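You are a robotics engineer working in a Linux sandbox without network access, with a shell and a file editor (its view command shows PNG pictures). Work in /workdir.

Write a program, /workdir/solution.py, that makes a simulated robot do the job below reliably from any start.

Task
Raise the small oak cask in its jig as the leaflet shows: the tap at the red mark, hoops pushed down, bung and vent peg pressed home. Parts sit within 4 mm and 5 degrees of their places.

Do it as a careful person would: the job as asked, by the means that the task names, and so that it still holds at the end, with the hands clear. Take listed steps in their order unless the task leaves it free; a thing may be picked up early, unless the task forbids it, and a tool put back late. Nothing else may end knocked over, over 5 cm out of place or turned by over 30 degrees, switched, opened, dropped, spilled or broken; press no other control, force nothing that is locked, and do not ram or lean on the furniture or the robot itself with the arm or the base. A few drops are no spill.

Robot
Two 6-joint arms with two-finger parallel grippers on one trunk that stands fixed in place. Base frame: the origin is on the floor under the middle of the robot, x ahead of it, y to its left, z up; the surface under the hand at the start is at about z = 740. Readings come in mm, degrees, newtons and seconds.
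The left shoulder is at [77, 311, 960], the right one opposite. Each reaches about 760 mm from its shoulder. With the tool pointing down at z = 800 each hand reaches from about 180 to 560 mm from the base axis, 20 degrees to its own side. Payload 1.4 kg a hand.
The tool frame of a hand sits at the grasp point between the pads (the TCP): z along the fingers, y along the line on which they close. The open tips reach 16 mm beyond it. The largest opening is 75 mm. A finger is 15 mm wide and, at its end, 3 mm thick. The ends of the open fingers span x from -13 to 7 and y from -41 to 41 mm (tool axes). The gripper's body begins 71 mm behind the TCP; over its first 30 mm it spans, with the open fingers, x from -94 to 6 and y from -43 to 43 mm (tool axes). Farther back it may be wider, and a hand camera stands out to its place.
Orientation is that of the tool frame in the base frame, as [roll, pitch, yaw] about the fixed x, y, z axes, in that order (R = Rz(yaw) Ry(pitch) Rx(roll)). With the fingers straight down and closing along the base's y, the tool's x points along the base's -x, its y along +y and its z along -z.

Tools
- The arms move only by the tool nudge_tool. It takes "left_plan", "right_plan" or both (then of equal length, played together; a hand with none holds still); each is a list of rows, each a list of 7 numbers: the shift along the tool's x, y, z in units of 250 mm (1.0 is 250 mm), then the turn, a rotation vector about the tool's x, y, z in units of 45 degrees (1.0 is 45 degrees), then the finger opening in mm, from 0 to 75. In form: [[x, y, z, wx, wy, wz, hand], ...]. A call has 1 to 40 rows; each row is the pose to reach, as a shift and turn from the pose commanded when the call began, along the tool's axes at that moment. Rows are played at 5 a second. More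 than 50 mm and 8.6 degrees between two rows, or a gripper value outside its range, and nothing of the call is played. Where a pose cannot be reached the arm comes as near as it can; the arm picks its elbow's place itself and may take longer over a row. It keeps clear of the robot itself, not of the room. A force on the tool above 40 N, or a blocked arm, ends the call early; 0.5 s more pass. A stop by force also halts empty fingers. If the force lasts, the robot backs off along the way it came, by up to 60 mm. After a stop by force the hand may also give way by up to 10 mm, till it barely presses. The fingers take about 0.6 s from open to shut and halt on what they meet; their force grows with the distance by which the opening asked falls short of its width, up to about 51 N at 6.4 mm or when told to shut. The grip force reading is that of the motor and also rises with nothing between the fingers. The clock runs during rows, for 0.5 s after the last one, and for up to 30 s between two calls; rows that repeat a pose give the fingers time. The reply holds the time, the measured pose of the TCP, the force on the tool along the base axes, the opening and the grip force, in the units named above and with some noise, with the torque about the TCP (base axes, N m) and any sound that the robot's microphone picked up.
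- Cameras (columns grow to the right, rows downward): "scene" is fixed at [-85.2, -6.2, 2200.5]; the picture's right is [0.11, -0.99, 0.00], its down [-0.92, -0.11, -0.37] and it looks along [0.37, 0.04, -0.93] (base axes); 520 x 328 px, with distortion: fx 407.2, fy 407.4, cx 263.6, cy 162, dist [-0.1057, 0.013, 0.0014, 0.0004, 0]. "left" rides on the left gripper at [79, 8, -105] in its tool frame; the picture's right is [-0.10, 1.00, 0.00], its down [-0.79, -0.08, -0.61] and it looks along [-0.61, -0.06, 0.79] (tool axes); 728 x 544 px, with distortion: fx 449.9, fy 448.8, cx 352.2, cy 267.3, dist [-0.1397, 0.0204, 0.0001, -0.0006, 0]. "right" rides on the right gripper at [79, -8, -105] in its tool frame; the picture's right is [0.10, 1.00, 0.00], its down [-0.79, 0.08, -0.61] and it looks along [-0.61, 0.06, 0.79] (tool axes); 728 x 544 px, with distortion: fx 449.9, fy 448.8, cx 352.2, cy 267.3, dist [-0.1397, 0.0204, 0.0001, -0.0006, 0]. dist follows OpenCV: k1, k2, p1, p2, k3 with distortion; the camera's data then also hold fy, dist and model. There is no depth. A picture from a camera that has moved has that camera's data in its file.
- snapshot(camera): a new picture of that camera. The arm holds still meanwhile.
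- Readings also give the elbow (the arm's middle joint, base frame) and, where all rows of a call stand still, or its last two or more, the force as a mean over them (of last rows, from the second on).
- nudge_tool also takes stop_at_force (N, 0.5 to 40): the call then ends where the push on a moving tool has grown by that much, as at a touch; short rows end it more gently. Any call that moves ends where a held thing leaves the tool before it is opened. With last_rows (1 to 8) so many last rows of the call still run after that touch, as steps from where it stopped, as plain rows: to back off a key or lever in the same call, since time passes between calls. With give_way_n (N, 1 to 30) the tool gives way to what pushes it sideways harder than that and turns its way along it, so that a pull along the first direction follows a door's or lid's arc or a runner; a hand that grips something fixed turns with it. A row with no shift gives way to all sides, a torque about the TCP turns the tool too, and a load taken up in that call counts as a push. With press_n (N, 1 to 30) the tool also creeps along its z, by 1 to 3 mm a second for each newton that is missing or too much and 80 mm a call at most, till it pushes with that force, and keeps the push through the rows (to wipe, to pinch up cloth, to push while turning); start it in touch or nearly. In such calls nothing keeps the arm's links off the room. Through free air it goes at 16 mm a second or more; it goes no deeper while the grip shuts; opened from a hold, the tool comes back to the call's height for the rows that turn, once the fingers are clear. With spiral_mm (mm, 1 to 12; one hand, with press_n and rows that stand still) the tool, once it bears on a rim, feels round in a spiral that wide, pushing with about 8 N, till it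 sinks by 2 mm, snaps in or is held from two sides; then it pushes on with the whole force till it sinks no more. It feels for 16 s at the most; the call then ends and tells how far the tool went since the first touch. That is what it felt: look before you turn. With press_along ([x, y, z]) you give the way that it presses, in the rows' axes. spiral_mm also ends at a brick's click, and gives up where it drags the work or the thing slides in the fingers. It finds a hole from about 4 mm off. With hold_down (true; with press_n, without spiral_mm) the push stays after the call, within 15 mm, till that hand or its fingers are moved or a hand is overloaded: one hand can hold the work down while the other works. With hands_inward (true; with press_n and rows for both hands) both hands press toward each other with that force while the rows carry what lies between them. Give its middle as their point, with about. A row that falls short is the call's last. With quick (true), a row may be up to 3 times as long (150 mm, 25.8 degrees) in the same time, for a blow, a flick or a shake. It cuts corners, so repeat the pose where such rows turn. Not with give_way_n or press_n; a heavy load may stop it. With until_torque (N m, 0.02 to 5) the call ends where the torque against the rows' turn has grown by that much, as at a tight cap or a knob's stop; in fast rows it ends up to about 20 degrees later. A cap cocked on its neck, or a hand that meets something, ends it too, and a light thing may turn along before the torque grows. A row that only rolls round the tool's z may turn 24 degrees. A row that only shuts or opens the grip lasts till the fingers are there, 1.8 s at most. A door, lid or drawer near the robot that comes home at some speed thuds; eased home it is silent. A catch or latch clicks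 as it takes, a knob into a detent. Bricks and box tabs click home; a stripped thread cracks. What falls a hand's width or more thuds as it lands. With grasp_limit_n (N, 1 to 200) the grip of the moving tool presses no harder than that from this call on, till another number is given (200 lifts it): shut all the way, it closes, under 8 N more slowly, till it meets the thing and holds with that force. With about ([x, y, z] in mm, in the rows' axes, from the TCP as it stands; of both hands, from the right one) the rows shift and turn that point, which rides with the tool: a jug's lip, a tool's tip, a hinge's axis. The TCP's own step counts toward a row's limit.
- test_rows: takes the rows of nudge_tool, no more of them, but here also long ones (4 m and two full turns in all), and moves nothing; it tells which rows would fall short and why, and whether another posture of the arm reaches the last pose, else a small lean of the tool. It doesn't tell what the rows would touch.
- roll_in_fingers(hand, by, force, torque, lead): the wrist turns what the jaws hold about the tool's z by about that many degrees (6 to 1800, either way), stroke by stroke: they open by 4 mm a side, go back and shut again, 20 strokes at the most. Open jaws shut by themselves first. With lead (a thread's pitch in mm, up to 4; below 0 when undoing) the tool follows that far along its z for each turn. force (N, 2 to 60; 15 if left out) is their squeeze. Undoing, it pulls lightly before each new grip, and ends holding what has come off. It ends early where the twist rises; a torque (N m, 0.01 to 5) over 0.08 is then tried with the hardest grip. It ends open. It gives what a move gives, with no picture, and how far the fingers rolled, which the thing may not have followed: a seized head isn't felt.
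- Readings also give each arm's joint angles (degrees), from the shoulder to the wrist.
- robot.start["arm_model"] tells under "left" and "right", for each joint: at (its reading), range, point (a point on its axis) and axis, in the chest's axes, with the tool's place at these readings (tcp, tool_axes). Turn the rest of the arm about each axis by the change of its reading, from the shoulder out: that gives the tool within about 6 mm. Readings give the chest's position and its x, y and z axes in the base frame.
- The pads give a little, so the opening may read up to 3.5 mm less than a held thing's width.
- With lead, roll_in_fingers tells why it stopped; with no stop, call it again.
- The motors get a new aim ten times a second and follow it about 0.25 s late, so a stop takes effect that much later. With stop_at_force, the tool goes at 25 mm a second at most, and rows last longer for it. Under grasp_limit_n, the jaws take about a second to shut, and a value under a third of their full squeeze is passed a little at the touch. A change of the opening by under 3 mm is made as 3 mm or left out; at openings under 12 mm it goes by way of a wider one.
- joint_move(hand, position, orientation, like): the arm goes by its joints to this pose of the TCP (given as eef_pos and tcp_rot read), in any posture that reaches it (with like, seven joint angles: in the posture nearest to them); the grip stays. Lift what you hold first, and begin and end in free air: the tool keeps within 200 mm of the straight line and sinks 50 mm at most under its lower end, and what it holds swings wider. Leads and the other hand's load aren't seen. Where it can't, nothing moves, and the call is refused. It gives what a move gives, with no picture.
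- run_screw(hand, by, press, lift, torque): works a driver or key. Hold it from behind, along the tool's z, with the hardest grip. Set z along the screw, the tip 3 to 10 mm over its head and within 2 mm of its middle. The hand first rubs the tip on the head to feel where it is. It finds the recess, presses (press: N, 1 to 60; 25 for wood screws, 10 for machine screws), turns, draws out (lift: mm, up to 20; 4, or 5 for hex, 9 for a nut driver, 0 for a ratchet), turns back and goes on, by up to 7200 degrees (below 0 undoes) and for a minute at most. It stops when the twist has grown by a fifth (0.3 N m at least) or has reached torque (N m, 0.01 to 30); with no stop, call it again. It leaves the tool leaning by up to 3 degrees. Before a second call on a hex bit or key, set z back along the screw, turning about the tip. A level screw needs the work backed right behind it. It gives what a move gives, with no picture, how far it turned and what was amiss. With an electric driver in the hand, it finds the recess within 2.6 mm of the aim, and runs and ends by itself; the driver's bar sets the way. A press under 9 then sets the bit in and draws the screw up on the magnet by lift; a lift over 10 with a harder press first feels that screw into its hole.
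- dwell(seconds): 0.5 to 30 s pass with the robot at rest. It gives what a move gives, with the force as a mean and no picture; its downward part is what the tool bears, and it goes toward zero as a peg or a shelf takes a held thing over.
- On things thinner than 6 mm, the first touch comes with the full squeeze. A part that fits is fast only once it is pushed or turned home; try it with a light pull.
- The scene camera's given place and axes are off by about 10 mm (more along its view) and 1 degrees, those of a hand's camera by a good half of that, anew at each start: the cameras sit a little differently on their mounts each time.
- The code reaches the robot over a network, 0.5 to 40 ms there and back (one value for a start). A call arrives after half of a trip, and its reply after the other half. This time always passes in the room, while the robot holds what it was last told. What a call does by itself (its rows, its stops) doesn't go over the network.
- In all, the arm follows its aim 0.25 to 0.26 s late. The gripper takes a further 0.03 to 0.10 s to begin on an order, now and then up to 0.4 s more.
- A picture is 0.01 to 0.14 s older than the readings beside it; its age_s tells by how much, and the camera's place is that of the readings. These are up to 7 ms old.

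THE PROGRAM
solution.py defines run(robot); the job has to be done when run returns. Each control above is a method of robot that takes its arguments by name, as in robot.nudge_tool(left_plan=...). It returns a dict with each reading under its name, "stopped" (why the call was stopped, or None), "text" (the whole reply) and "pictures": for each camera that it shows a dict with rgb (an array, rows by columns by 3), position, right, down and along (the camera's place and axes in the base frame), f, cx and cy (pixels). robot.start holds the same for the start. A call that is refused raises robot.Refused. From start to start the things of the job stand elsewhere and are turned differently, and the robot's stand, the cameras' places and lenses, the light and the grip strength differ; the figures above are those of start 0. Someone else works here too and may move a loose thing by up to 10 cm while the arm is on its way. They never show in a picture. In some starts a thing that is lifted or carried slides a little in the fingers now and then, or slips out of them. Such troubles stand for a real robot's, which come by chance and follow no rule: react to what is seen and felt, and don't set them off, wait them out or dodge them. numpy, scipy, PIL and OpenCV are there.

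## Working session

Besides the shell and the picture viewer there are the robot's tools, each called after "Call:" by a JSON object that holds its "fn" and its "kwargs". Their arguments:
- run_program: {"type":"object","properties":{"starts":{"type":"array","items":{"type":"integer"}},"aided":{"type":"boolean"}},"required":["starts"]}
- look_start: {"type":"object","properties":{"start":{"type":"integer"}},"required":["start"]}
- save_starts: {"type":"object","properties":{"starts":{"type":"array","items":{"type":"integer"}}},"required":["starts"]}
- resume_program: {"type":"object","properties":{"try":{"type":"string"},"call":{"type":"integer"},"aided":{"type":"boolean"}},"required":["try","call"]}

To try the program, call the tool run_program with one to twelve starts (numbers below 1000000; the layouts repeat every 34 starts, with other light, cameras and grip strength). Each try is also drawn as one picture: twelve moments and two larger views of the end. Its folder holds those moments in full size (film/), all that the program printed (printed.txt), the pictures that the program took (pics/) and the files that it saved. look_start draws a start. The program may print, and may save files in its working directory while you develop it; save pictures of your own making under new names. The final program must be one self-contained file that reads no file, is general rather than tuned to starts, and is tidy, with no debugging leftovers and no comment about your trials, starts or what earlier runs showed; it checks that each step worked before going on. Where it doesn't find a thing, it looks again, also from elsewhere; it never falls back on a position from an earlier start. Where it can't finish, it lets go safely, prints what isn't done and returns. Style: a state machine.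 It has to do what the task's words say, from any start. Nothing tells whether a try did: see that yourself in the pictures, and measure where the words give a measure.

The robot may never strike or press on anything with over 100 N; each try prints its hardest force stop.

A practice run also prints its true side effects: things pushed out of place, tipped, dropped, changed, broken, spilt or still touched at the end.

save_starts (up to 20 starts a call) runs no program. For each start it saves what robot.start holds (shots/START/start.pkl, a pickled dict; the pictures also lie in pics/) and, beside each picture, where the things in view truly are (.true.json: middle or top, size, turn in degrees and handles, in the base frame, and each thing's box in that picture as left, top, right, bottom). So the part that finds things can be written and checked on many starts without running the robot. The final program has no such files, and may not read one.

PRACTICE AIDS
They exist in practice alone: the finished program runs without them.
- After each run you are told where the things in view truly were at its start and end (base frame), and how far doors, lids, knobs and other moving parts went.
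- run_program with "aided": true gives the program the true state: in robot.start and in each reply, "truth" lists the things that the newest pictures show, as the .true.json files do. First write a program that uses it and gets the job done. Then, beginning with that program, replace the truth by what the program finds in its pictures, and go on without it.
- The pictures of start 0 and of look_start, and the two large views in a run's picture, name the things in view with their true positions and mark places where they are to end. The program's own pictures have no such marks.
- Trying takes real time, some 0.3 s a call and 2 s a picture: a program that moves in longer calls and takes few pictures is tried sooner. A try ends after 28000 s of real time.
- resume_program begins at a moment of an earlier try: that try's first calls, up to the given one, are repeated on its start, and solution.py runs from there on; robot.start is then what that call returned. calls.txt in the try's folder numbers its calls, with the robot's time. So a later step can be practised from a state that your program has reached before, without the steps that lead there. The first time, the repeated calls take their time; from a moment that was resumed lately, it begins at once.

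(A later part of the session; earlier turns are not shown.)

View /workdir/pics/a.png

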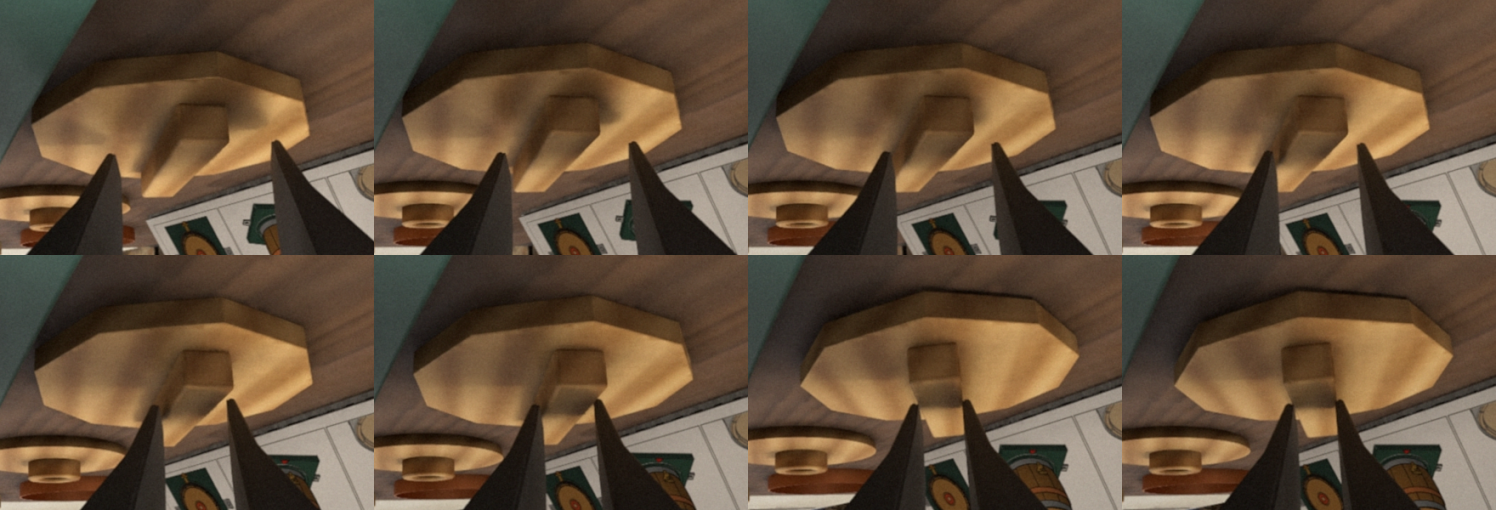

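```bash
cd /workdir/dev; ls; wc -l src/*; cat src/10_geom.py src/20_kin.py src/30_shape.py
```

```text
ba1.py
ba2.py
ba3.py
ba4.py
bafinger.py
build.py
core.py
dbg.py
dims.py
edge0.py
errm.py
errm2.py
exp1.py
exp2.py
exp3.py
exp4.py
exp5.py
exp6.py
f1.py
f2.py
f3.py
fake.py
jigs.pkl
lay.py
lib0.py
off.py
shapes0.py
sheet.py
show.py
src
src_v1
surv.py
t1.py
t10.py
t11.py
t12.py
t13.py
t2.py
t3.py
t4.py
t5.py
t6.py
t7.py
t8.py
t9.py
tc1.pkl
tc2.pkl
tc3.pkl
vis0.py
world.py
  119 src/10_geom.py
  144 src/20_kin.py
  154 src/30_shape.py
   23 src/35_parts.py
   39 src/36_parts.py
  297 src/40_sight.py
  280 src/50_arm.py
  162 src/60_cell.py
  122 src/65_find.py
   60 src/67_survey.py
   89 src/70_grasp.py
  112 src/75_plan.py
  113 src/80_handle.py
   69 src/85_steps.py
 1783 total
"""Raises the oak cask in its jig.

Lengths are mm and angles degrees unless a name says otherwise; poses are 4x4 matrices.
The file has five layers: geometry, arm models, shapes and vision, motion, and the job's state machine.
"""
import itertools
from contextlib import contextmanager
from functools import lru_cache
from types import SimpleNamespace

import cv2
import numpy as np
from scipy import ndimage
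from scipy.sparse.csgraph import dijkstra
from scipy.spatial import ConvexHull
from scipy.spatial.distance import cdist
from scipy.spatial.transform import Rotation

HANDS = ("left", "right")
TABLE = 740.0
UP = np.array([0.0, 0.0, 1.0])


class Trouble(Exception):
    """A step did not go as intended; the state machine decides what to do about it."""


# ---------------------------------------------------------------- geometry

def norm(v):
    return np.linalg.norm(v, axis=-1)


def unit(v):
    v = np.asarray(v, float)
    return v / np.maximum(norm(v), 1e-12)[..., None]


def wrap(angle, period=360.0):
    return (angle + period / 2) % period - period / 2


def shift(x, y, z):
    x, y, z = np.broadcast_arrays(x, y, z)
    T = np.zeros(x.shape + (4, 4)) + np.eye(4)
    T[..., 0, 3], T[..., 1, 3], T[..., 2, 3] = x, y, z
    return T


def turn(axis, angle):
    """Rotation about the x, y or z axis (0, 1, 2); the angle may be an array."""
    angle = np.radians(angle)
    i, j = (axis + 1) % 3, (axis + 2) % 3
    T = np.zeros(np.shape(angle) + (4, 4)) + np.eye(4)
    T[..., i, i] = T[..., j, j] = np.cos(angle)
    T[..., j, i] = np.sin(angle)
    T[..., i, j] = -np.sin(angle)
    return T


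def pose(R, p):
    T = np.eye(4)
    T[:3, :3], T[:3, 3] = R, p
    return T


def inv(T):
    out = np.zeros_like(T)
    out[..., :3, :3] = np.swapaxes(T[..., :3, :3], -1, -2)
    out[..., :3, 3:] = -out[..., :3, :3] @ T[..., :3, 3:]
    out[..., 3, 3] = 1
    return out


def apply(T, points):
    """Points moved by one pose or by a stack of poses."""
    moved = np.asarray(points, float) @ np.swapaxes(T[..., :3, :3], -1, -2)
    return moved + (T[:3, 3] if T.ndim == 2 else T[..., None, :3, 3])


def twist(x):
    """Pose from a shift and a rotation vector (six numbers, or rows of six)."""
    x = np.asarray(x, float)
    T = shift(x[..., 0], x[..., 1], x[..., 2])
    T[..., :3, :3] = Rotation.from_rotvec(np.radians(x[..., 3:])).as_matrix()
    return T


def untwist(T):
    return np.concatenate([T[..., :3, 3], np.degrees(Rotation.from_matrix(T[..., :3, :3]).as_rotvec())], -1)


def between(A, B, steps):
    """Poses on the straight way from A (left out) to B."""
    return A @ twist(np.arange(1, steps + 1)[:, None] / steps * untwist(inv(A) @ B))


def heading(v):
    return np.degrees(np.arctan2(v[..., 1], v[..., 0]))


def tilt(T):
    return np.degrees(np.arccos(np.clip(T[..., 2, 2], -1, 1)))


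def on_table(x, y, yaw=0.0, z=0.0):
    return shift(x, y, TABLE + z) @ turn(2, yaw)


def ring(radius, z, count, phase=0.0):
    a = np.radians(phase) + np.arange(count) * 2 * np.pi / count
    return np.c_[radius * np.cos(a), radius * np.sin(a), np.full(count, float(z))]


def grid(*axes):
    return [g.ravel() for g in np.meshgrid(*[np.asarray(a, float) for a in axes], indexing="ij")]


DOWN = turn(1, 180.0)


# ---------------------------------------------------------------- arm models

class Kinematics:
    """One arm as its readings see it. Joints: base, shoulder, elbow, wrist pitch, wrist yaw, roll."""

    def __init__(self, start, hand):
        model = start["arm_model"][hand]
        real = [0, 1, 3, 4, 5, 6]
        point = np.array(model["point"])[real] + start["chest position"]
        axis = unit(np.array(model["axis"])[real])
        tool = pose(np.array(model["tool_axes"]).T, np.add(model["tcp"], start["chest position"]))
        wrist = point[5] + axis[5] * ((point[4] - point[5]) @ axis[5])
        self.base = np.r_[point[0, :2], point[1, 2]]
        self.offset = norm(point[1] - self.base)
        self.links = norm(np.diff([point[1], point[2], point[3], wrist], axis=0))
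        self.wrist = apply(inv(tool), wrist)
        self.limits = np.array([[-170.0, 170.0]] * 6)
        q = self.solve(tool)[0]
        sense = np.sign((self.forward(q)[2] * axis).sum(1))[:, None]
        travel = np.array(model["range"])[real] - np.array(model["at"])[real, None]
        self.limits = np.sort(q[:, None] + sense * travel, axis=1)

    def forward(self, q):
        """Tool pose, and a point and an axis for each joint; q may hold many postures."""
        q = np.asarray(q, float)
        T = shift(*self.base) @ turn(2, q[..., 0])
        frames = [T]
        for k, step in enumerate([(self.offset, 0, 0), (0, 0, self.links[0]), (0, 0, self.links[1])]):
            T = T @ shift(*step) @ turn(1, q[..., k + 1])
            frames.append(T)
        T = T @ shift(0, 0, self.links[2]) @ turn(0, q[..., 4])
        frames += [T, T]
        points = np.stack([F[..., :3, 3] for F in frames], -2)
        axes = np.stack([F[..., :3, k] for F, k in zip(frames, (2, 1, 1, 1, 0, 2))], -2)
        return T @ turn(2, q[..., 5]) @ shift(*-self.wrist), points, axes

    def tool(self, q):
        return self.forward(q)[0]

    def jacobian(self, q):
        """Tool velocity (mm) and turn (rad) for one radian of each joint."""
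        T, points, axes = self.forward(q)
        return np.r_[np.cross(axes, T[:3, 3] - points).T, axes.T]

    def solve(self, T):
        """Joint angles for tool poses, and how many degrees they keep from the nearest limit."""
        d = T[..., :3, :3] @ self.wrist + T[..., :3, 3] - self.base
        base = heading(d)
        R = turn(2, -base) @ T
        pitch = np.degrees(np.arctan2(R[..., 0, 2], R[..., 2, 2])) % 360
        yaw = -np.degrees(np.arcsin(np.clip(R[..., 1, 2], -1, 1)))
        roll = np.degrees(np.arctan2(R[..., 1, 0], R[..., 1, 1]))
        upper, fore, hand = self.links
        out = norm(d[..., :2]) - self.offset - hand * np.sin(np.radians(pitch))
        up = d[..., 2] - hand * np.cos(np.radians(pitch))
        cosine = (out ** 2 + up ** 2 - upper ** 2 - fore ** 2) / (2 * upper * fore)
        elbow = np.arccos(np.clip(cosine, -1, 1))
        shoulder = np.arctan2(out, up) - np.arctan2(fore * np.sin(elbow), upper + fore * np.cos(elbow))
        shoulder, elbow = np.degrees(shoulder), np.degrees(elbow)
        q = np.stack([base, shoulder, elbow, pitch - shoulder - elbow, yaw, roll], -1)
        room = np.minimum(self.room(q), np.where(cosine < 1, elbow - 12, -12 - 100 * (cosine - 1)))
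        return q, room

    def room(self, q):
        return np.minimum(q - self.limits[:, 0], self.limits[:, 1] - q).min(-1)


def nominal_mount(hand):
    """The hand camera's place in the tool frame as it is meant to be."""
    side = 1 if hand == "left" else -1
    axes = np.c_[[-0.0975 * side, 0.9952, 0], [-0.7873, -0.0771 * side, -0.6122], [-0.6093, -0.0597 * side, 0.7907]]
    return pose(Rotation.from_matrix(axes).as_matrix(), [79.2, 7.8 * side, -105.0])


class Calibration:
    """Where the tool and its camera truly are for given readings.

    The unknowns are joint offsets, the camera's mount, the arm's base and the sag of four joints
    under the weight of the hand. They are found from sightings of the fingers and of the jig.
    """

    MEAN = np.r_[np.zeros(18), 0.0, 0.0, 0.45, 0.3]
    SIGMA = np.r_[1, 1.5, 1.5, 1.5, 1.5, 2, 3.3, 3.3, 6.5, 0.33, 0.33, 0.33, 6, 6, 6, 1.2, 1.2, 1.2, 0.25, 0.25, 0.4, 0.4]

    def __init__(self, kinematics, hand):
        self.kinematics, self.nominal = kinematics, nominal_mount(hand)
        self.values, self.sightings, self.mounts = self.MEAN.copy(), [], []
        self.covariance = np.diag(self.SIGMA ** 2)

    def mount(self, values=None):
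        return self.nominal @ twist((self.values if values is None else values)[..., 6:12])

    def _base(self, values):
        return shift(*self.kinematics.base) @ twist(values[..., 12:18]) @ shift(*-self.kinematics.base)

    def _bend(self, q, values):
        T, points, axes = self.kinematics.forward(q)
        mass = T[..., :3, :3] @ [-40.0, 0.0, -120.0] + T[..., :3, 3]
        torque = -0.011 * np.cross(axes, mass[..., None, :] - points)[..., 2]
        zero = 0 * values[..., :1]
        return values[..., :6] + torque * np.concatenate([zero, values[..., 18:], zero], -1)

    def tool(self, q, values=None):
        values = self.values if values is None else values
        return self._base(values) @ self.kinematics.tool(q + self._bend(q, values))

    def solve(self, T):
        """Readings at which the tool is at T, and how many degrees they keep from the nearest limit."""
        true, room = self.kinematics.solve(inv(self._base(self.values)) @ T)
        q = true - self._bend(true - self._bend(true, self.values), self.values)
        return q, np.minimum(self.kinematics.room(q), np.minimum(room + 4, q[..., 2] - 12))

    def doubt(self, q):
        """One sigma of the camera's pose at q, in the camera's frame."""
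        trials = self.values + np.linalg.cholesky(self.covariance).T
        return np.sqrt((untwist(inv(self.tool(q) @ self.mount()) @ self.tool(q, trials) @ self.mount(trials)) ** 2).sum(0))

    def update(self, jig, jig_sigma):
        """Refits the unknowns, with the jig free to move on the table by jig_sigma; returns the jig's pose."""
        sigma = np.r_[self.SIGMA, jig_sigma]
        state = np.r_[(self.values - self.MEAN) / self.SIGMA, 0, 0, 0]
        for _ in range(6):
            trials = (state + np.r_[np.zeros((1, 25)), 1e-4 * np.eye(25)]) * sigma
            values = trials[:, :22] + self.MEAN
            jigs = jig @ shift(trials[:, 22], trials[:, 23], 0) @ turn(2, trials[:, 24])
            errors = [(untwist(inv(seen) @ self.mount(values)), weight) for seen, weight in self.mounts]
            errors += [(untwist(inv(jigs @ seen) @ self.tool(q, values) @ self.mount(values)), weight)
                       for q, seen, weight in self.sightings]
            errors = [error @ weight for error, weight in errors]
            errors = np.hstack([np.zeros((26, 0))] + [error / (1 + (error[0] ** 2).sum() / 20) ** 0.5 for error in errors])
            J = (errors[1:] - errors[0]).T * 1e4
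            covariance = np.linalg.inv(J.T @ J + np.eye(25))
            state = state - covariance @ (J.T @ errors[0] + state)
        self.values = self.MEAN + state[:22] * self.SIGMA
        self.covariance = covariance[:22, :22] * np.outer(self.SIGMA, self.SIGMA)
        self.misfit = np.sqrt((errors[0].reshape(-1, 6) ** 2).mean(1))
        x, y, yaw = state[22:] * jig_sigma
        return jig @ shift(x, y, 0) @ turn(2, yaw)


def weight_of(covariance, floor):
    return np.linalg.cholesky(np.linalg.inv(covariance + np.diag(np.square(floor))))


# ---------------------------------------------------------------- shapes

# Log colour of an upright face against the table top: lightness, red over green, green over blue.
MATERIALS = {
    "table": (-0.4, 0, 0), "jig": (-0.25, -0.53, -0.12), "mark": (-0.15, 0.96, -0.03), "lid": (0.18, 0.03, 0.22),
    "pine": (0.18, -0.03, 0.12), "oak": (0.08, 0.1, 0.32), "brass": (-0.35, 0.0, 0.62), "iron": (-0.15, -0.16, -0.17),
    "copper": (-0.5, 0.36, 0.42), "rubber": (-0.12, 0.68, 0.31), "hand": (-0.45, -0.19, -0.19), "unknown": (0.7, -0.25, -0.2),
}
KIND = {name: k for k, name in enumerate(MATERIALS)}
TO_TONES = np.array([[1 / 3, 1, 0], [1 / 3, -1, 1], [1 / 3, 0, -1]])
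TONES = np.array(list(MATERIALS.values()))
COLOURS = TONES @ np.linalg.inv(TO_TONES)
TOP_LIGHT = 0.4
WOODS = [KIND["lid"], KIND["pine"]]


class Shape:
    """A rigid thing made of convex blocks and of tubes along z. It serves sight and collision alike."""

    def __init__(self, spacing=7.0):
        self.spacing = spacing
        self.planes, self.kinds, self.tubes = np.zeros((0, 16, 4)), [], []
        self.edges = np.zeros((0, 4, 3))
        self.corners = np.zeros((0, 3))

    def _cover(self, points):
        self.corners = np.r_[self.corners, points]
        low, high = self.corners.min(0), self.corners.max(0)
        self.middle, self.half = (low + high) / 2, (high - low) / 2

    def line(self, a, b, left=UP, right=-UP):
        """An edge from a to b between faces with the given normals."""
        count = int(norm(b - a) / self.spacing + 0.7)
        points = a + (b - a) * (np.arange(count)[:, None] + 0.5) / max(count, 1)
        rows = np.stack(np.broadcast_arrays(points, unit(b - a), left, right), 1)
        self.edges = np.r_[self.edges, rows]

    def block(self, corners, material, edges=True):
        corners = np.asarray(corners, float)
        hull = ConvexHull(corners)
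        faces = hull.equations
        same = np.abs(faces[:, None] - faces).max(-1) < 1e-4
        first = np.unique(same.argmax(1))
        self.planes = np.r_[self.planes, faces[np.resize(first, 16)][None]]
        self.kinds.append(KIND[material])
        self._cover(corners)
        for i, k in itertools.product(range(len(faces) if edges else 0), range(3)):
            j = hull.neighbors[i, k]
            if i < j and not same[i, j]:
                self.line(*corners[np.delete(hull.simplices[i], k)], faces[i, :3], faces[j, :3])
        return self

    def prism(self, outline, z0, z1, material, edges=True):
        return self.block([(p[0], p[1], z) for p in outline for z in (z0, z1)], material, edges)

    def box(self, x0, x1, y0, y1, z0, z1, material, edges=True):
        return self.prism([(x0, y0), (x1, y0), (x1, y1), (x0, y1)], z0, z1, material, edges)

    def tube(self, inner, outer, z0, z1, material):
        self.tubes.append((inner, outer, z0, z1, KIND[material]))
        for (radius, side), (z, lid) in itertools.product(((outer, 1), (inner, -1)), ((z1, 1), (z0, -1))):
            if radius:
                out = ring(1, 0, max(12, int(2 * np.pi * radius / self.spacing)), 1.0)
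                rows = np.broadcast_arrays(out * radius + UP * z, np.cross(UP, out), out * side, UP * lid)
                self.edges = np.r_[self.edges, np.stack(rows, 1)]
        self._cover(np.r_[ring(outer, z0, 24), ring(outer, z1, 24)])
        return self

    @lru_cache(None)
    def skin(self):
        """Some seventy points spread over the edges."""
        points = self.edges[:, 0]
        chosen, far = [0], np.full(len(points), np.inf)
        while len(chosen) < min(70, len(points)):
            far = np.minimum(far, norm(points - points[chosen[-1]]))
            chosen.append(far.argmax())
        return points[chosen]

    def outline(self, eye):
        """Points and directions of the edges that can show from the eye."""
        point, along, left, right = self.edges.transpose(1, 0, 2)
        a, b = [((eye - point) * face).sum(1) > 0 for face in (left, right)]
        keep = (a != b) | (a & ((left * right).sum(1) < 0.8))
        points, directions = [point[keep]], [along[keep]]
        for _, outer, z0, z1, _ in self.tubes:
            if norm(eye[:2]) > 1.5 * outer:
                half = np.arccos(outer / norm(eye[:2]))
                count = int((z1 - z0) / self.spacing + 0.7)
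                a, z = grid(np.radians(heading(eye)) + [-half, half], z0 + (z1 - z0) * (np.arange(count) + 0.5) / max(count, 1))
                points.append(np.c_[outer * np.cos(a), outer * np.sin(a), z])
                directions.append(np.tile(UP, (len(z), 1)))
        return np.concatenate(points), np.concatenate(directions)

    def cast(self, eye, rays):
        """Depth, material and surface normal where rays from the eye first meet the shape."""
        depth, kind, normal = np.full(len(rays), np.inf), np.zeros(len(rays), int), np.zeros((len(rays), 3))
        rays = np.where(np.abs(rays) < 1e-9, 1e-9, rays)
        ends = (self.middle - eye + np.multiply.outer([-1, 1], self.half)[:, None]) / rays
        near = np.flatnonzero(np.maximum(ends.min(0).max(1), 0) < ends.max(0).min(1))
        rays = rays[near]

        def note(t, material, facing):
            closer = (t > 0) & (t < depth[near])
            at = near[closer]
            depth[at], kind[at], normal[at] = t[closer], material, facing[closer]

        for planes, material in zip(self.planes, self.kinds) if len(near) else ():
            rate = rays @ planes[:, :3].T
            t = -(planes[:, :3] @ eye + planes[:, 3]) / np.where(np.abs(rate) < 1e-12, 1e-12, rate)
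            entry = np.where(rate < 0, t, -np.inf)
            first = entry.max(1)
            note(np.where(first < np.where(rate < 0, np.inf, t).min(1), first, -1), material, planes[entry.argmax(1), :3])
        for inner, outer, z0, z1, material in self.tubes if len(near) else ():
            flat = (rays[:, :2] ** 2).sum(1)
            mid = -(rays[:, :2] @ eye[:2]) / flat
            miss = ((eye[:2] + rays[:, :2] * mid[:, None]) ** 2).sum(1)
            wide, narrow = [np.sqrt(np.maximum(r * r - miss, 0) / flat) for r in (outer, inner)]
            lids = np.sort((np.array([z0, z1]) - eye[2]) / rays[:, 2:], axis=1)
            for a, b, side in ((mid - wide, mid - narrow, 1), (mid + narrow, mid + wide, -1)):
                t = np.maximum(a, lids[:, 0])
                wall = side * unit((eye + rays * t[:, None]) * [1, 1, 0])
                facing = np.where((t > a)[:, None], -np.sign(rays[:, 2:]) * UP, wall)
                note(np.where(t < np.minimum(b, lids[:, 1]), t, -1), material, facing)
        return depth, kind, normal

    def distance(self, points, radii):
        """Gap between spheres and the shape; never overestimated."""
        beyond = np.abs(points - self.middle) - self.half
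        gap = norm(np.maximum(beyond, 0)) - radii
        near = np.flatnonzero(gap < 25)
        if len(near):
            p = points[near]
            parts = [np.full(len(p), np.inf)]
            if len(self.planes):
                parts.append((np.tensordot(p, self.planes[..., :3], (1, 2)) + self.planes[..., 3]).max(2).min(1))
            for inner, outer, z0, z1, _ in self.tubes:
                r = norm(p[:, :2])
                side = np.maximum(r - outer, inner - r if inner else -outer)
                height = np.maximum(p[:, 2] - z1, z0 - p[:, 2])
                parts.append(np.hypot(np.maximum(side, 0), np.maximum(height, 0)) + np.minimum(np.maximum(side, height), 0))
            exact = np.min(parts, 0) - radii[near]
            gap[near] = np.where(beyond[near].max(1) > 0, np.maximum(exact, gap[near]), exact)
        return gap


class Body:
    """A shape at a pose in the room. Its stand is the rack, tray or jig that it sits in, if any."""

    stand = None

    def __init__(self, name, shape, at, stand=None):
        self.name, self.shape, self.pose, self.stand = name, shape, at, stand
```

```bash
cd /workdir/dev; cat src/35_*.py src/36_*.py src/40_sight.py
```

```text
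FINGER_FRONT = np.array([[6.3, 1.6, 15.8], [6.4, 4.06, 5.0], [6.7, 7.0, -12.9], [6.0, 18.3, -37.5], [8.0, 23.7, -57.0]])
FINGER_BACK = np.array([[-3.9, -0.3, 15.8], [-14.15, -0.3, 5.0], [-30.0, 0.6, -12.9], [-46.5, 0.8, -37.5], [-80.0, 0.6, -57.0]])


@lru_cache(60)
def hand_shape(width):
    """The gripper in its tool frame at an opening; only the finger edges that are known well are marked."""
    shape = Shape(3.0)
    for side in (1, -1):
        front, back = [(line + [0, width / 2, 0]) * [1, side, 1] for line in (FINGER_FRONT, FINGER_BACK)]
        inner, outer = front.copy(), back.copy()
        inner[:, 1] = side * width / 2
        outer[:, 1] += side * np.array([1.9, 3.5, 4.5, 8.0, 20.0])
        for k in range(4):
            shape.block(np.concatenate([line[k:k + 2] for line in (front, back, inner, outer)]), "hand", False)
            shape.line(front[k], front[k + 1])
            if k < 3 and width > 45:
                shape.line(back[k], back[k + 1])
        shape.line(front[0], inner[0] - [0, side * 0.2, 0])
    shape.box(-96, 8, -45, 45, -86, -57, "unknown", False)
    return shape.box(-80, -10, -35, 35, -240, -86, "unknown", False)


def stave_shape(tap):
    """A stave in the cask's frame: it stands on z = 0 with its round face toward +x."""
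    shape, half = Shape(4.5), np.radians(17.85)

    def section(z, outer):
        a = np.linspace(-half, half, 7)
        return np.r_[np.c_[outer * np.cos(a), outer * np.sin(a), np.full(7, z)],
                     [(52.8, side * 52.8 * np.tan(half), z) for side in (1, -1)]]

    for run in STAVE_RUNS:
        for lower, upper in zip(run, run[1:]):
            shape.block(np.r_[section(*lower), section(*upper)], "oak")
    angles = np.linspace(-half, half, 5)
    for pair in zip(angles, angles[1:]):
        shape.block([(r * np.cos(a), r * np.sin(a), z) for a in pair for r, z in STAVE_RIM], "oak")
    for box in TAP if tap else ():
        shape.box(*box, "brass", False)
    return shape


STAVE_RUNS = [[(0, 62.4), (20.5, 62.4)], [(20.5, 64), (42, 68.1), (62, 70.1), (91.8, 70.1)],
              [(91.8, 67.6), (107, 67.2), (130, 65)], [(130, 62.5), (142, 62.3)]]
STAVE_RIM = [(62.3, 142), (62, 146), (60.6, 150), (57, 150), (56.5, 142)]
TAP = [(66, 97, -7.5, 7.5, 34, 50), (83, 93, -4.5, 4.5, 27, 36), (84, 92, -15, 15, 50, 59)]
STAVE, TAP_STAVE = stave_shape(False), stave_shape(True)
JIG = (Shape().box(-95, 90, -90, 90, 0, 14, "jig").tube(68.3, 75.3, 13, 22, "jig")
       .prism(ring(55.4, 0, 10, 18), 13, 28, "jig").prism([(-93.7, -12.3), (-93.7, 12.3), (-76.5, 0)], 14.7, 15, "mark"))
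IRON = Shape().tube(62.7, 64.85, 0, 20, "iron")
COPPER = Shape().tube(67.8, 69.3, 0, 16, "copper")
BOTTOM = Shape().prism(ring(55.3, 0, 10), 0, 8.3, "lid").box(-40, 40, -8, 8, 1, 22, "lid")
HEAD = Shape(6.0).tube(10.3, 55.7, 0, 8, "lid").tube(10.3, 18.8, 1, 21, "lid")
BUNG = Shape(3.0).tube(4.1, 14.6, 13, 28, "rubber").tube(4.1, 10, 0, 13.5, "rubber")
PEG = Shape(2.5).tube(0, 6, 13, 36.5, "pine").tube(0, 4, 0, 13.5, "pine")
RACK = Shape().box(-135.5, 135.5, -27, 37.1, 0, 26.2, "pine")
TRAY = Shape(5.0).box(-50, 50, -22, 22, 0, 19.4, "pine")
SOCKETS = [shift(52 * k, 1, 6) @ turn(2, -90) @ shift(-61, 0, 0) for k in range(-2, 3)]
TRAY_SEATS = {"bung": shift(-25.5, 0, 7), "peg": shift(24, 0, 7)}


# ---------------------------------------------------------------- sight

class View:
    """One picture, and the pose of the camera that took it."""

    def __init__(self, picture, at, hand=None):
        self.rgb = picture["rgb"]
        self.pose, self.hand = at, hand
        self.focal = np.array([picture["f"], picture.get("fy", picture["f"])], np.float32)
        self.centre = np.array([picture["cx"], picture["cy"]], np.float32)
        self.lens = [float(k) for k in picture.get("dist", [0] * 5)]
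        self.size = np.array([self.rgb.shape[1], self.rgb.shape[0] * (0.79 if hand else 1)])
        self.covered = np.zeros(self.rgb.shape[:2], np.uint8)

    @lru_cache(4)
    def light(self):
        """The picture in linear light, and its logarithm."""
        linear = cv2.GaussianBlur(cv2.LUT(self.rgb, np.float32(np.linspace(0, 1, 256) ** 2.2)), (0, 0), 0.7)
        return linear, cv2.log(255 * cv2.pow(linear, 1 / 2.2) + 8)

    def cover(self, hand):
        """Marks the pixels that the fingers hide."""
        for corners in hand.shape.corners[:64].reshape(8, 8, 3):
            cv2.fillConvexPoly(self.covered, cv2.convexHull(self.project(apply(hand.pose, corners)).astype(np.int32)), 1)
        self.covered = cv2.dilate(self.covered, np.ones((9, 9), np.uint8))

    def pixels(self, points):
        """Where points given in the camera's frame appear."""
        depth = np.maximum(points[..., 2], 1.0)
        x, y = points[..., 0] / depth, points[..., 1] / depth
        r = np.minimum(x * x + y * y, 2.0)
        k1, k2, p1, p2, k3 = self.lens
        gain = 1 + r * (k1 + r * (k2 + r * k3))
        bent = [x * gain + 2 * p1 * x * y + p2 * (r + 2 * x * x), y * gain + p1 * (r + 2 * y * y) + 2 * p2 * x * y]
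        return np.stack(bent, -1) * self.focal + self.centre

    def project(self, points):
        return self.pixels(apply(inv(self.pose), points))

    def inside(self, pixels, border=5):
        return ((pixels > border) & (pixels < self.size - border)).all(-1)

    @lru_cache(32)
    def materials(self):
        """How likely each material is at each pixel (0 to 255); a hand camera's picture is halved for this."""
        tones = self.light()[1] @ TO_TONES.astype(np.float32)
        pixels, shown = self.shows(np.stack(grid(np.arange(230, 740, 9), np.arange(-480, 560, 9), [TABLE]), -1))
        bare = sample(tones, pixels[None, shown if shown.sum() > 50 else slice(None)])[0]
        common = np.median(bare, 0)
        for _ in range(3):
            common = np.median(bare[np.argsort(norm((bare - common) * [0.2, 1, 1]))[:len(bare) // 2]], 0)
        tones = (cv2.pyrDown(tones) if self.hand else tones) - common
        odds = []
        for kind, tone in enumerate(np.float32(TONES)):
            away = tones - tone
            away[..., 0] -= np.clip(away[..., 0], 0.2 * (kind == KIND["table"]), TOP_LIGHT)
            odds.append(cv2.pow(1 + (away * away) @ np.float32([0.2, 0.055, 0.07]) ** -2 / 6, -5))
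        return np.uint8(255 * np.array(odds) / (sum(odds) + 0.003))

    def chance(self, kinds, pixels):
        """How likely it is that the pixels show one of some materials."""
        return sample(self.materials()[kinds].sum(0, np.float32), pixels / (2 if self.hand else 1)) / 255

    def shows(self, points):
        """Pixels of points, and which of them lie in the picture and clear of the fingers."""
        seen = apply(inv(self.pose), points)
        pixels = self.pixels(seen)
        shown = self.inside(pixels) & (norm(seen[..., :2]) < 1.3 * seen[..., 2])
        return pixels, shown & (sample(self.covered, pixels.reshape(-1, pixels.shape[-2], 2)).reshape(shown.shape) == 0)

    @lru_cache(3)
    def slopes(self, blur):
        """Steps of log colour to the right and downward, at a scale of so many pixels."""
        soft = cv2.GaussianBlur(self.light()[1], (0, 0), blur)
        return [cv2.Sobel(soft, -1, dx, 1 - dx, ksize=1, scale=1.25 * np.hypot(blur, 1.5)) for dx in (1, 0)]


def sample(image, pixels):
    pixels = np.ascontiguousarray(pixels, np.float32)
    return cv2.remap(image, pixels, None, cv2.INTER_LINEAR, borderMode=cv2.BORDER_REPLICATE)


def cast(scene, eye, rays):
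    """Depth, material and normal of what each ray meets first, the table included."""
    depth = np.where(rays[:, 2] < -1e-3, (TABLE - eye[2]) / np.minimum(rays[:, 2], -1e-3), 1e4)
    beyond = (np.abs(eye[:2] + rays[:, :2] * depth[:, None] - [510, 80]) > [370, 580]).any(1)
    kind, normal = np.where(beyond, KIND["unknown"], KIND["table"]), np.tile(UP, (len(rays), 1))
    for body in scene:
        R = body.pose[:3, :3]
        t, material, facing = body.shape.cast(apply(inv(body.pose), eye), rays @ R)
        closer = t < depth
        depth[closer], kind[closer], normal[closer] = t[closer], material[closer], facing[closer] @ R.T
    return depth, kind, normal


def expect(view, body, scene, most=420):
    """The edges of a body that should show in a view, each with the colour step to look for."""
    to_camera = inv(view.pose) @ body.pose
    points, along = body.shape.outline(inv(to_camera)[:3, 3])
    seen, along = apply(to_camera, points), along @ to_camera[:3, :3].T
    across = np.cross(unit(seen), along)
    keep = np.flatnonzero((seen[:, 2] > 40) & view.inside(view.pixels(seen)) & (norm(across) > 0.25))
    keep = keep[np.linspace(0, len(keep) - 1, min(len(keep), 2 * most)).astype(int)]
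    points, seen, along, across = points[keep], seen[keep], along[keep], unit(across[keep])
    reach = norm(seen)
    probes = unit(seen) + np.multiply.outer(np.array([0.4, -0.4, 2.2, -2.2]) / view.focal[0], across)
    depth, kind, normal = cast(scene, view.pose[:3, 3], unit(probes).reshape(-1, 3) @ view.pose[:3, :3].T)
    depth, kind, normal = depth.reshape(4, -1), kind.reshape(4, -1), normal.reshape(4, -1, 3)
    shown = np.abs(np.minimum(depth[0], depth[1]) - reach) < 2.5
    differs = (kind[0] != kind[1]) | (np.abs(depth[0] - depth[1]) > 4) | ((normal[0] * normal[1]).sum(1) < 0.8)
    vague = kind == KIND["unknown"]
    clean = (kind[:2] == kind[2:]).all(0) & (depth > reach + np.where(vague, 25, -12)).all(0)
    colour = COLOURS[kind] + TOP_LIGHT * normal[..., 2:]
    step = (colour[0] + colour[2] - colour[1] - colour[3]) / 2
    light = step.mean(1, keepdims=True)
    probe = unit((step - light) / 0.08 ** 2 + light / 0.33 ** 2)
    signed = ((kind[0] != kind[1]) | (np.abs(light[:, 0]) > 0.17)) & ~vague.any(0)
    probe[~signed] = unit([1, 1, 1])
    pixels = view.pixels(seen)
    tangent = unit(view.pixels(seen + along) - pixels)
    normal = np.c_[-tangent[:, 1], tangent[:, 0]]
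    normal *= np.sign(((view.pixels(seen + across) - pixels) * normal).sum(1))[:, None]
    keep = np.flatnonzero(shown & differs & clean)
    keep = keep[np.linspace(0, len(keep) - 1, min(len(keep), most)).astype(int)]
    return SimpleNamespace(
        view=view, body=body, points=points[keep], pixels=pixels[keep], normal=normal[keep], probe=probe[keep],
        size=np.clip((step * probe).sum(1) * signed, 0.25, 0.6)[keep], signed=signed[keep], firm=(kind[0] != kind[1])[keep])


def measure(edges, reach):
    """Adds to expected edges the four likeliest offsets (pixels along their normals) and their strengths."""
    count = len(edges.points)
    steps = np.arange(-reach - 1, reach + 2)
    tangent = edges.normal[:, ::-1] * [-1, 1]
    at = (edges.pixels[:, None, None] + edges.normal[:, None, None] * steps[:, None, None]
          + tangent[:, None, None] * np.linspace(-2.4, 2.4, 5)[:, None]).reshape(count, -1, 2)
    linear, log = [sample(image, at).reshape(count, -1, 5, 3).mean(2) for image in edges.view.light()]
    response = ((log[:, 2:] - log[:, :-2]) * edges.probe[:, None]).sum(2) / (0.3 * edges.size[:, None])
    response = np.where(edges.signed[:, None], response, np.abs(response))
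    peak = np.where((response == ndimage.maximum_filter1d(response, 3, axis=1)) & (response > 0.3), response, 0)
    peak[:, [0, -1]] = 0
    rows, best = np.arange(count)[:, None], np.argsort(-peak, axis=1)[:, :4]
    edges.strength = np.minimum(peak[rows, best], 1) ** 1.5 * np.where(edges.firm, 1, 0.6)[:, None]
    best = np.clip(best, 2, 2 * reach - 2)
    change = (linear[:, 2:] - linear[:, :-2]) / (linear.mean(1, keepdims=True) + 1e-3)
    curve = np.stack([(change[rows, best + k] * change[rows, best]).sum(2) for k in range(-2, 3)], -1)
    top = curve[..., 1:4].argmax(-1) + 1
    a, b, c = [np.take_along_axis(curve, (top + k)[..., None], -1)[..., 0] for k in (-1, 0, 1)]
    edges.offset = best + top - 2 - reach + np.clip(0.5 * (c - a) / np.maximum(2 * b - a - c, 1e-9), -0.7, 0.7)
    return edges


class Loose:
    """Lets the pose of a body or a view vary: by so many mm and degrees (one sigma) in a pivot frame."""

    def __init__(self, thing, sigma, pivot=np.eye(4), riders=()):
        self.thing, self.sigma = thing, np.asarray(sigma, float)
        self.frame = thing.pose @ pivot
        self.seats = {item: inv(self.frame) @ item.pose for item in (thing, *riders)}
        self.state, self.covariance = np.zeros(6), np.eye(6)

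    def poses(self, item, states):
        return self.frame @ twist(states * self.sigma) @ self.seats[item]

    def set(self, state):
        self.state = state
        for item in self.seats:
            item.pose = self.poses(item, state)

    def moves(self, edges):
        return edges.view in self.seats or edges.body in self.seats

    def pixels(self, edges, states):
        camera, body = [self.poses(item, states) if item in self.seats else item.pose for item in (edges.view, edges.body)]
        return edges.view.pixels(apply(inv(camera) @ body, edges.points))


def thin(edges, count):
    """The firmest edges, at most so many."""
    order = np.flatnonzero(edges.firm if edges.firm.sum() > 25 else np.ones_like(edges.firm))
    order = order[np.linspace(0, len(order) - 1, min(len(order), count)).astype(int)]
    return SimpleNamespace(**{k: v[order] if isinstance(v, np.ndarray) else v for k, v in vars(edges).items()})


def agreement(edges, pixels, blur):
    """How well the picture shows the expected steps at each set of pixels, summed over the edges."""
    right, down = [sample(slope, pixels) for slope in edges.view.slopes(blur)]
    response = ((right * edges.normal[:, :1] + down * edges.normal[:, 1:]) * edges.probe).sum(-1) / edges.size
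    response = np.where(edges.signed, response, 0.5 * np.abs(response))
    return (np.clip(response, -0.2, 0.8) * edges.view.inside(pixels, 2)).sum(-1)


def search(loose, expected):
    """Coarse step: draws poses from the prior and closes in on those that suit the pictures best."""
    expected = [thin(e, max(30, 130 // len(expected))) for e in expected]
    rng = np.random.default_rng(0)
    states = np.r_[[loose.state], rng.normal(size=(2500, 6)) * 1.2]
    for blur, spread in ((5.0, 0.3), (3.0, 0.15), (2.0, 0.07), (1.5, 0.0)):
        score = sum(agreement(e, loose.pixels(e, states), blur) for e in expected) - 0.25 * (states ** 2).sum(1)
        best = states[np.argsort(-score)[:30]]
        states = np.r_[best, best[(rng.random(1200) ** 2 * 30).astype(int)] + spread * rng.normal(size=(1200, 6))]
    loose.set(best[0])


def shares(residual, strength, scale):
    weight = strength * np.exp(-0.5 * (residual / scale) ** 2)
    return weight / (weight.sum(1, keepdims=True) + 0.12)


def fit(views, bodies, scene, loose, coarse=()):
    """Moves the loose things until the edges of the bodies lie on the edges in the pictures.

    scene(view) lists all that the view may show. Returns for each body the share of its edges against other
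    materials that were found, their number, and the share found of the fainter edges within it.
    """
    def expected(wanted=lambda view, body: True):
        pairs = [(view, body) for view in views for body in bodies if wanted(view, body)]
        return [e for e in (expect(view, body, scene(view)) for view, body in pairs) if len(e.points) > 3]

    for k, item in enumerate(coarse):
        unsure = [thing for later in coarse[k + 1:] for thing in later.seats]
        edges = expected(lambda view, body: (body in item.seats) != (view in item.seats) and body not in unsure)
        if edges:
            search(item, edges)
    nudges = np.r_[np.zeros((1, 6)), 1e-3 * np.eye(6)]
    size = 6 * len(loose)
    for reach, scales in ((11, (5, 4, 3, 2.5)), (6, (2, 1.5, 1.2, 1.2, 1.2))):
        marks = [measure(e, reach) for e in expected()]
        for scale in scales:
            A, b = np.eye(size), -np.concatenate([np.zeros(0)] + [item.state for item in loose])
            for e in marks:
                J = np.zeros((len(e.points), size))
                for k, item in enumerate(loose):
                    if item.moves(e):
                        moved = item.pixels(e, item.state + nudges)
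                        J[:, 6 * k:6 * k + 6] = 1e3 * ((moved[1:] - moved[0]) * e.normal).sum(-1).T
                now = ((e.view.project(apply(e.body.pose, e.points)) - e.pixels) * e.normal).sum(1)
                residual = e.offset - now[:, None]
                e.found = shares(residual, e.strength, scale)
                weight = e.found / (0.8 * scale ** 2)
                A += (J.T * weight.sum(1)) @ J
                b += J.T @ (weight * residual).sum(1)
            covariance = np.linalg.inv(A)
            for k, item in enumerate(loose):
                part = slice(6 * k, 6 * k + 6)
                item.set(item.state + (1.3 if scale > 1.2 else 1) * covariance[part] @ b)
                item.covariance = covariance[part, part] * np.outer(item.sigma, item.sigma)
    result = {}
    for body in bodies:
        found, firm = np.hstack([np.zeros((2, 0))] + [[e.found.sum(1), e.firm] for e in marks if e.body is body])
        share, faint, overall = [(found * part).sum() / (0.88 * part.sum() + 2) for part in (firm, 1 - firm, 1 + 0 * firm)]
        result[body] = SimpleNamespace(share=share, faint=faint, overall=overall, count=int(firm.sum()))
    return result


def mosaic(views, x, y, z, kinds):
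    """Maps at height z of how likely some materials are, and of how well each place was seen."""
    points = np.stack(grid(x, y, [TABLE + z]), -1).reshape(len(x), len(y), 3)
    likely, weight = np.zeros((len(kinds), len(x), len(y))), np.full((len(x), len(y)), 1e-3)
    for view in views:
        pixels, shown = view.shows(points)
        steep = shown * unit(view.pose[:3, 3] - points)[..., 2] ** 3
        likely += [steep * view.chance(WOODS if kind in WOODS else [kind], pixels) for kind in kinds]
        weight += steep
    return np.float32(likely / weight), weight


def candidates(views, shape, yaws, middle, reach, count, z=0.0, step=2.5):
    """The likeliest poses of a shape that stands upright at height z, from the colours in the views."""
    x, y = [np.arange(c - r, c + r, step) for c, r in zip(middle, reach)]
    height = 2 * shape.half[2]
    kinds = sorted({*shape.kinds, *(tube[4] for tube in shape.tubes)} - {KIND["unknown"]})
    likely, weight = mosaic(views, x, y, z + shape.middle[2] + 0.1 * height, kinds + [KIND["oak"]])
    hidden = np.float32(np.where(weight < 0.01, 0.35, 0.5 * likely[-1]))
    size = int((norm(shape.half[:2]) + 0.5 * height + 14) / step)
    down = np.stack(grid(*[np.arange(-size, size + 1) * step] * 2, [-1e4]), -1)
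    scores = []
    for yaw in yaws:
        depth, kind, _ = [a.reshape(2 * size + 1, -1) for a in shape.cast(UP * 1e4, unit(apply(turn(2, -yaw), down)))]
        solid = np.isfinite(depth)
        gap = ndimage.distance_transform_edt(~solid) * step
        around = np.minimum(gap / (0.5 * height), 1) * (gap < 0.5 * height + 12)
        score = 0
        for material, alike in zip(kinds, likely):
            on = solid & (kind == material)
            inside, outside = [cv2.filter2D(image, -1, np.float32(part / max(part.sum(), 1)), borderType=cv2.BORDER_CONSTANT)
                               for image, part in ((alike + hidden, on), (alike, around))]
            score = score + (inside - outside) * (1 if on.sum() > 0.1 * solid.sum() else 0.3)
        scores.append(score)
    scores, found = np.array(scores), []
    while len(found) < count and scores.max() > 0.12:
        k, i, j = np.unravel_index(scores.argmax(), scores.shape)
        found.append((on_table(x[i], y[j], yaws[k], z), scores[k, i, j]))
        scores[:, np.hypot(x[:, None] - x[i], y - y[j]) < max(12, 0.6 * shape.half[:2].min())] = 0
    return found
```

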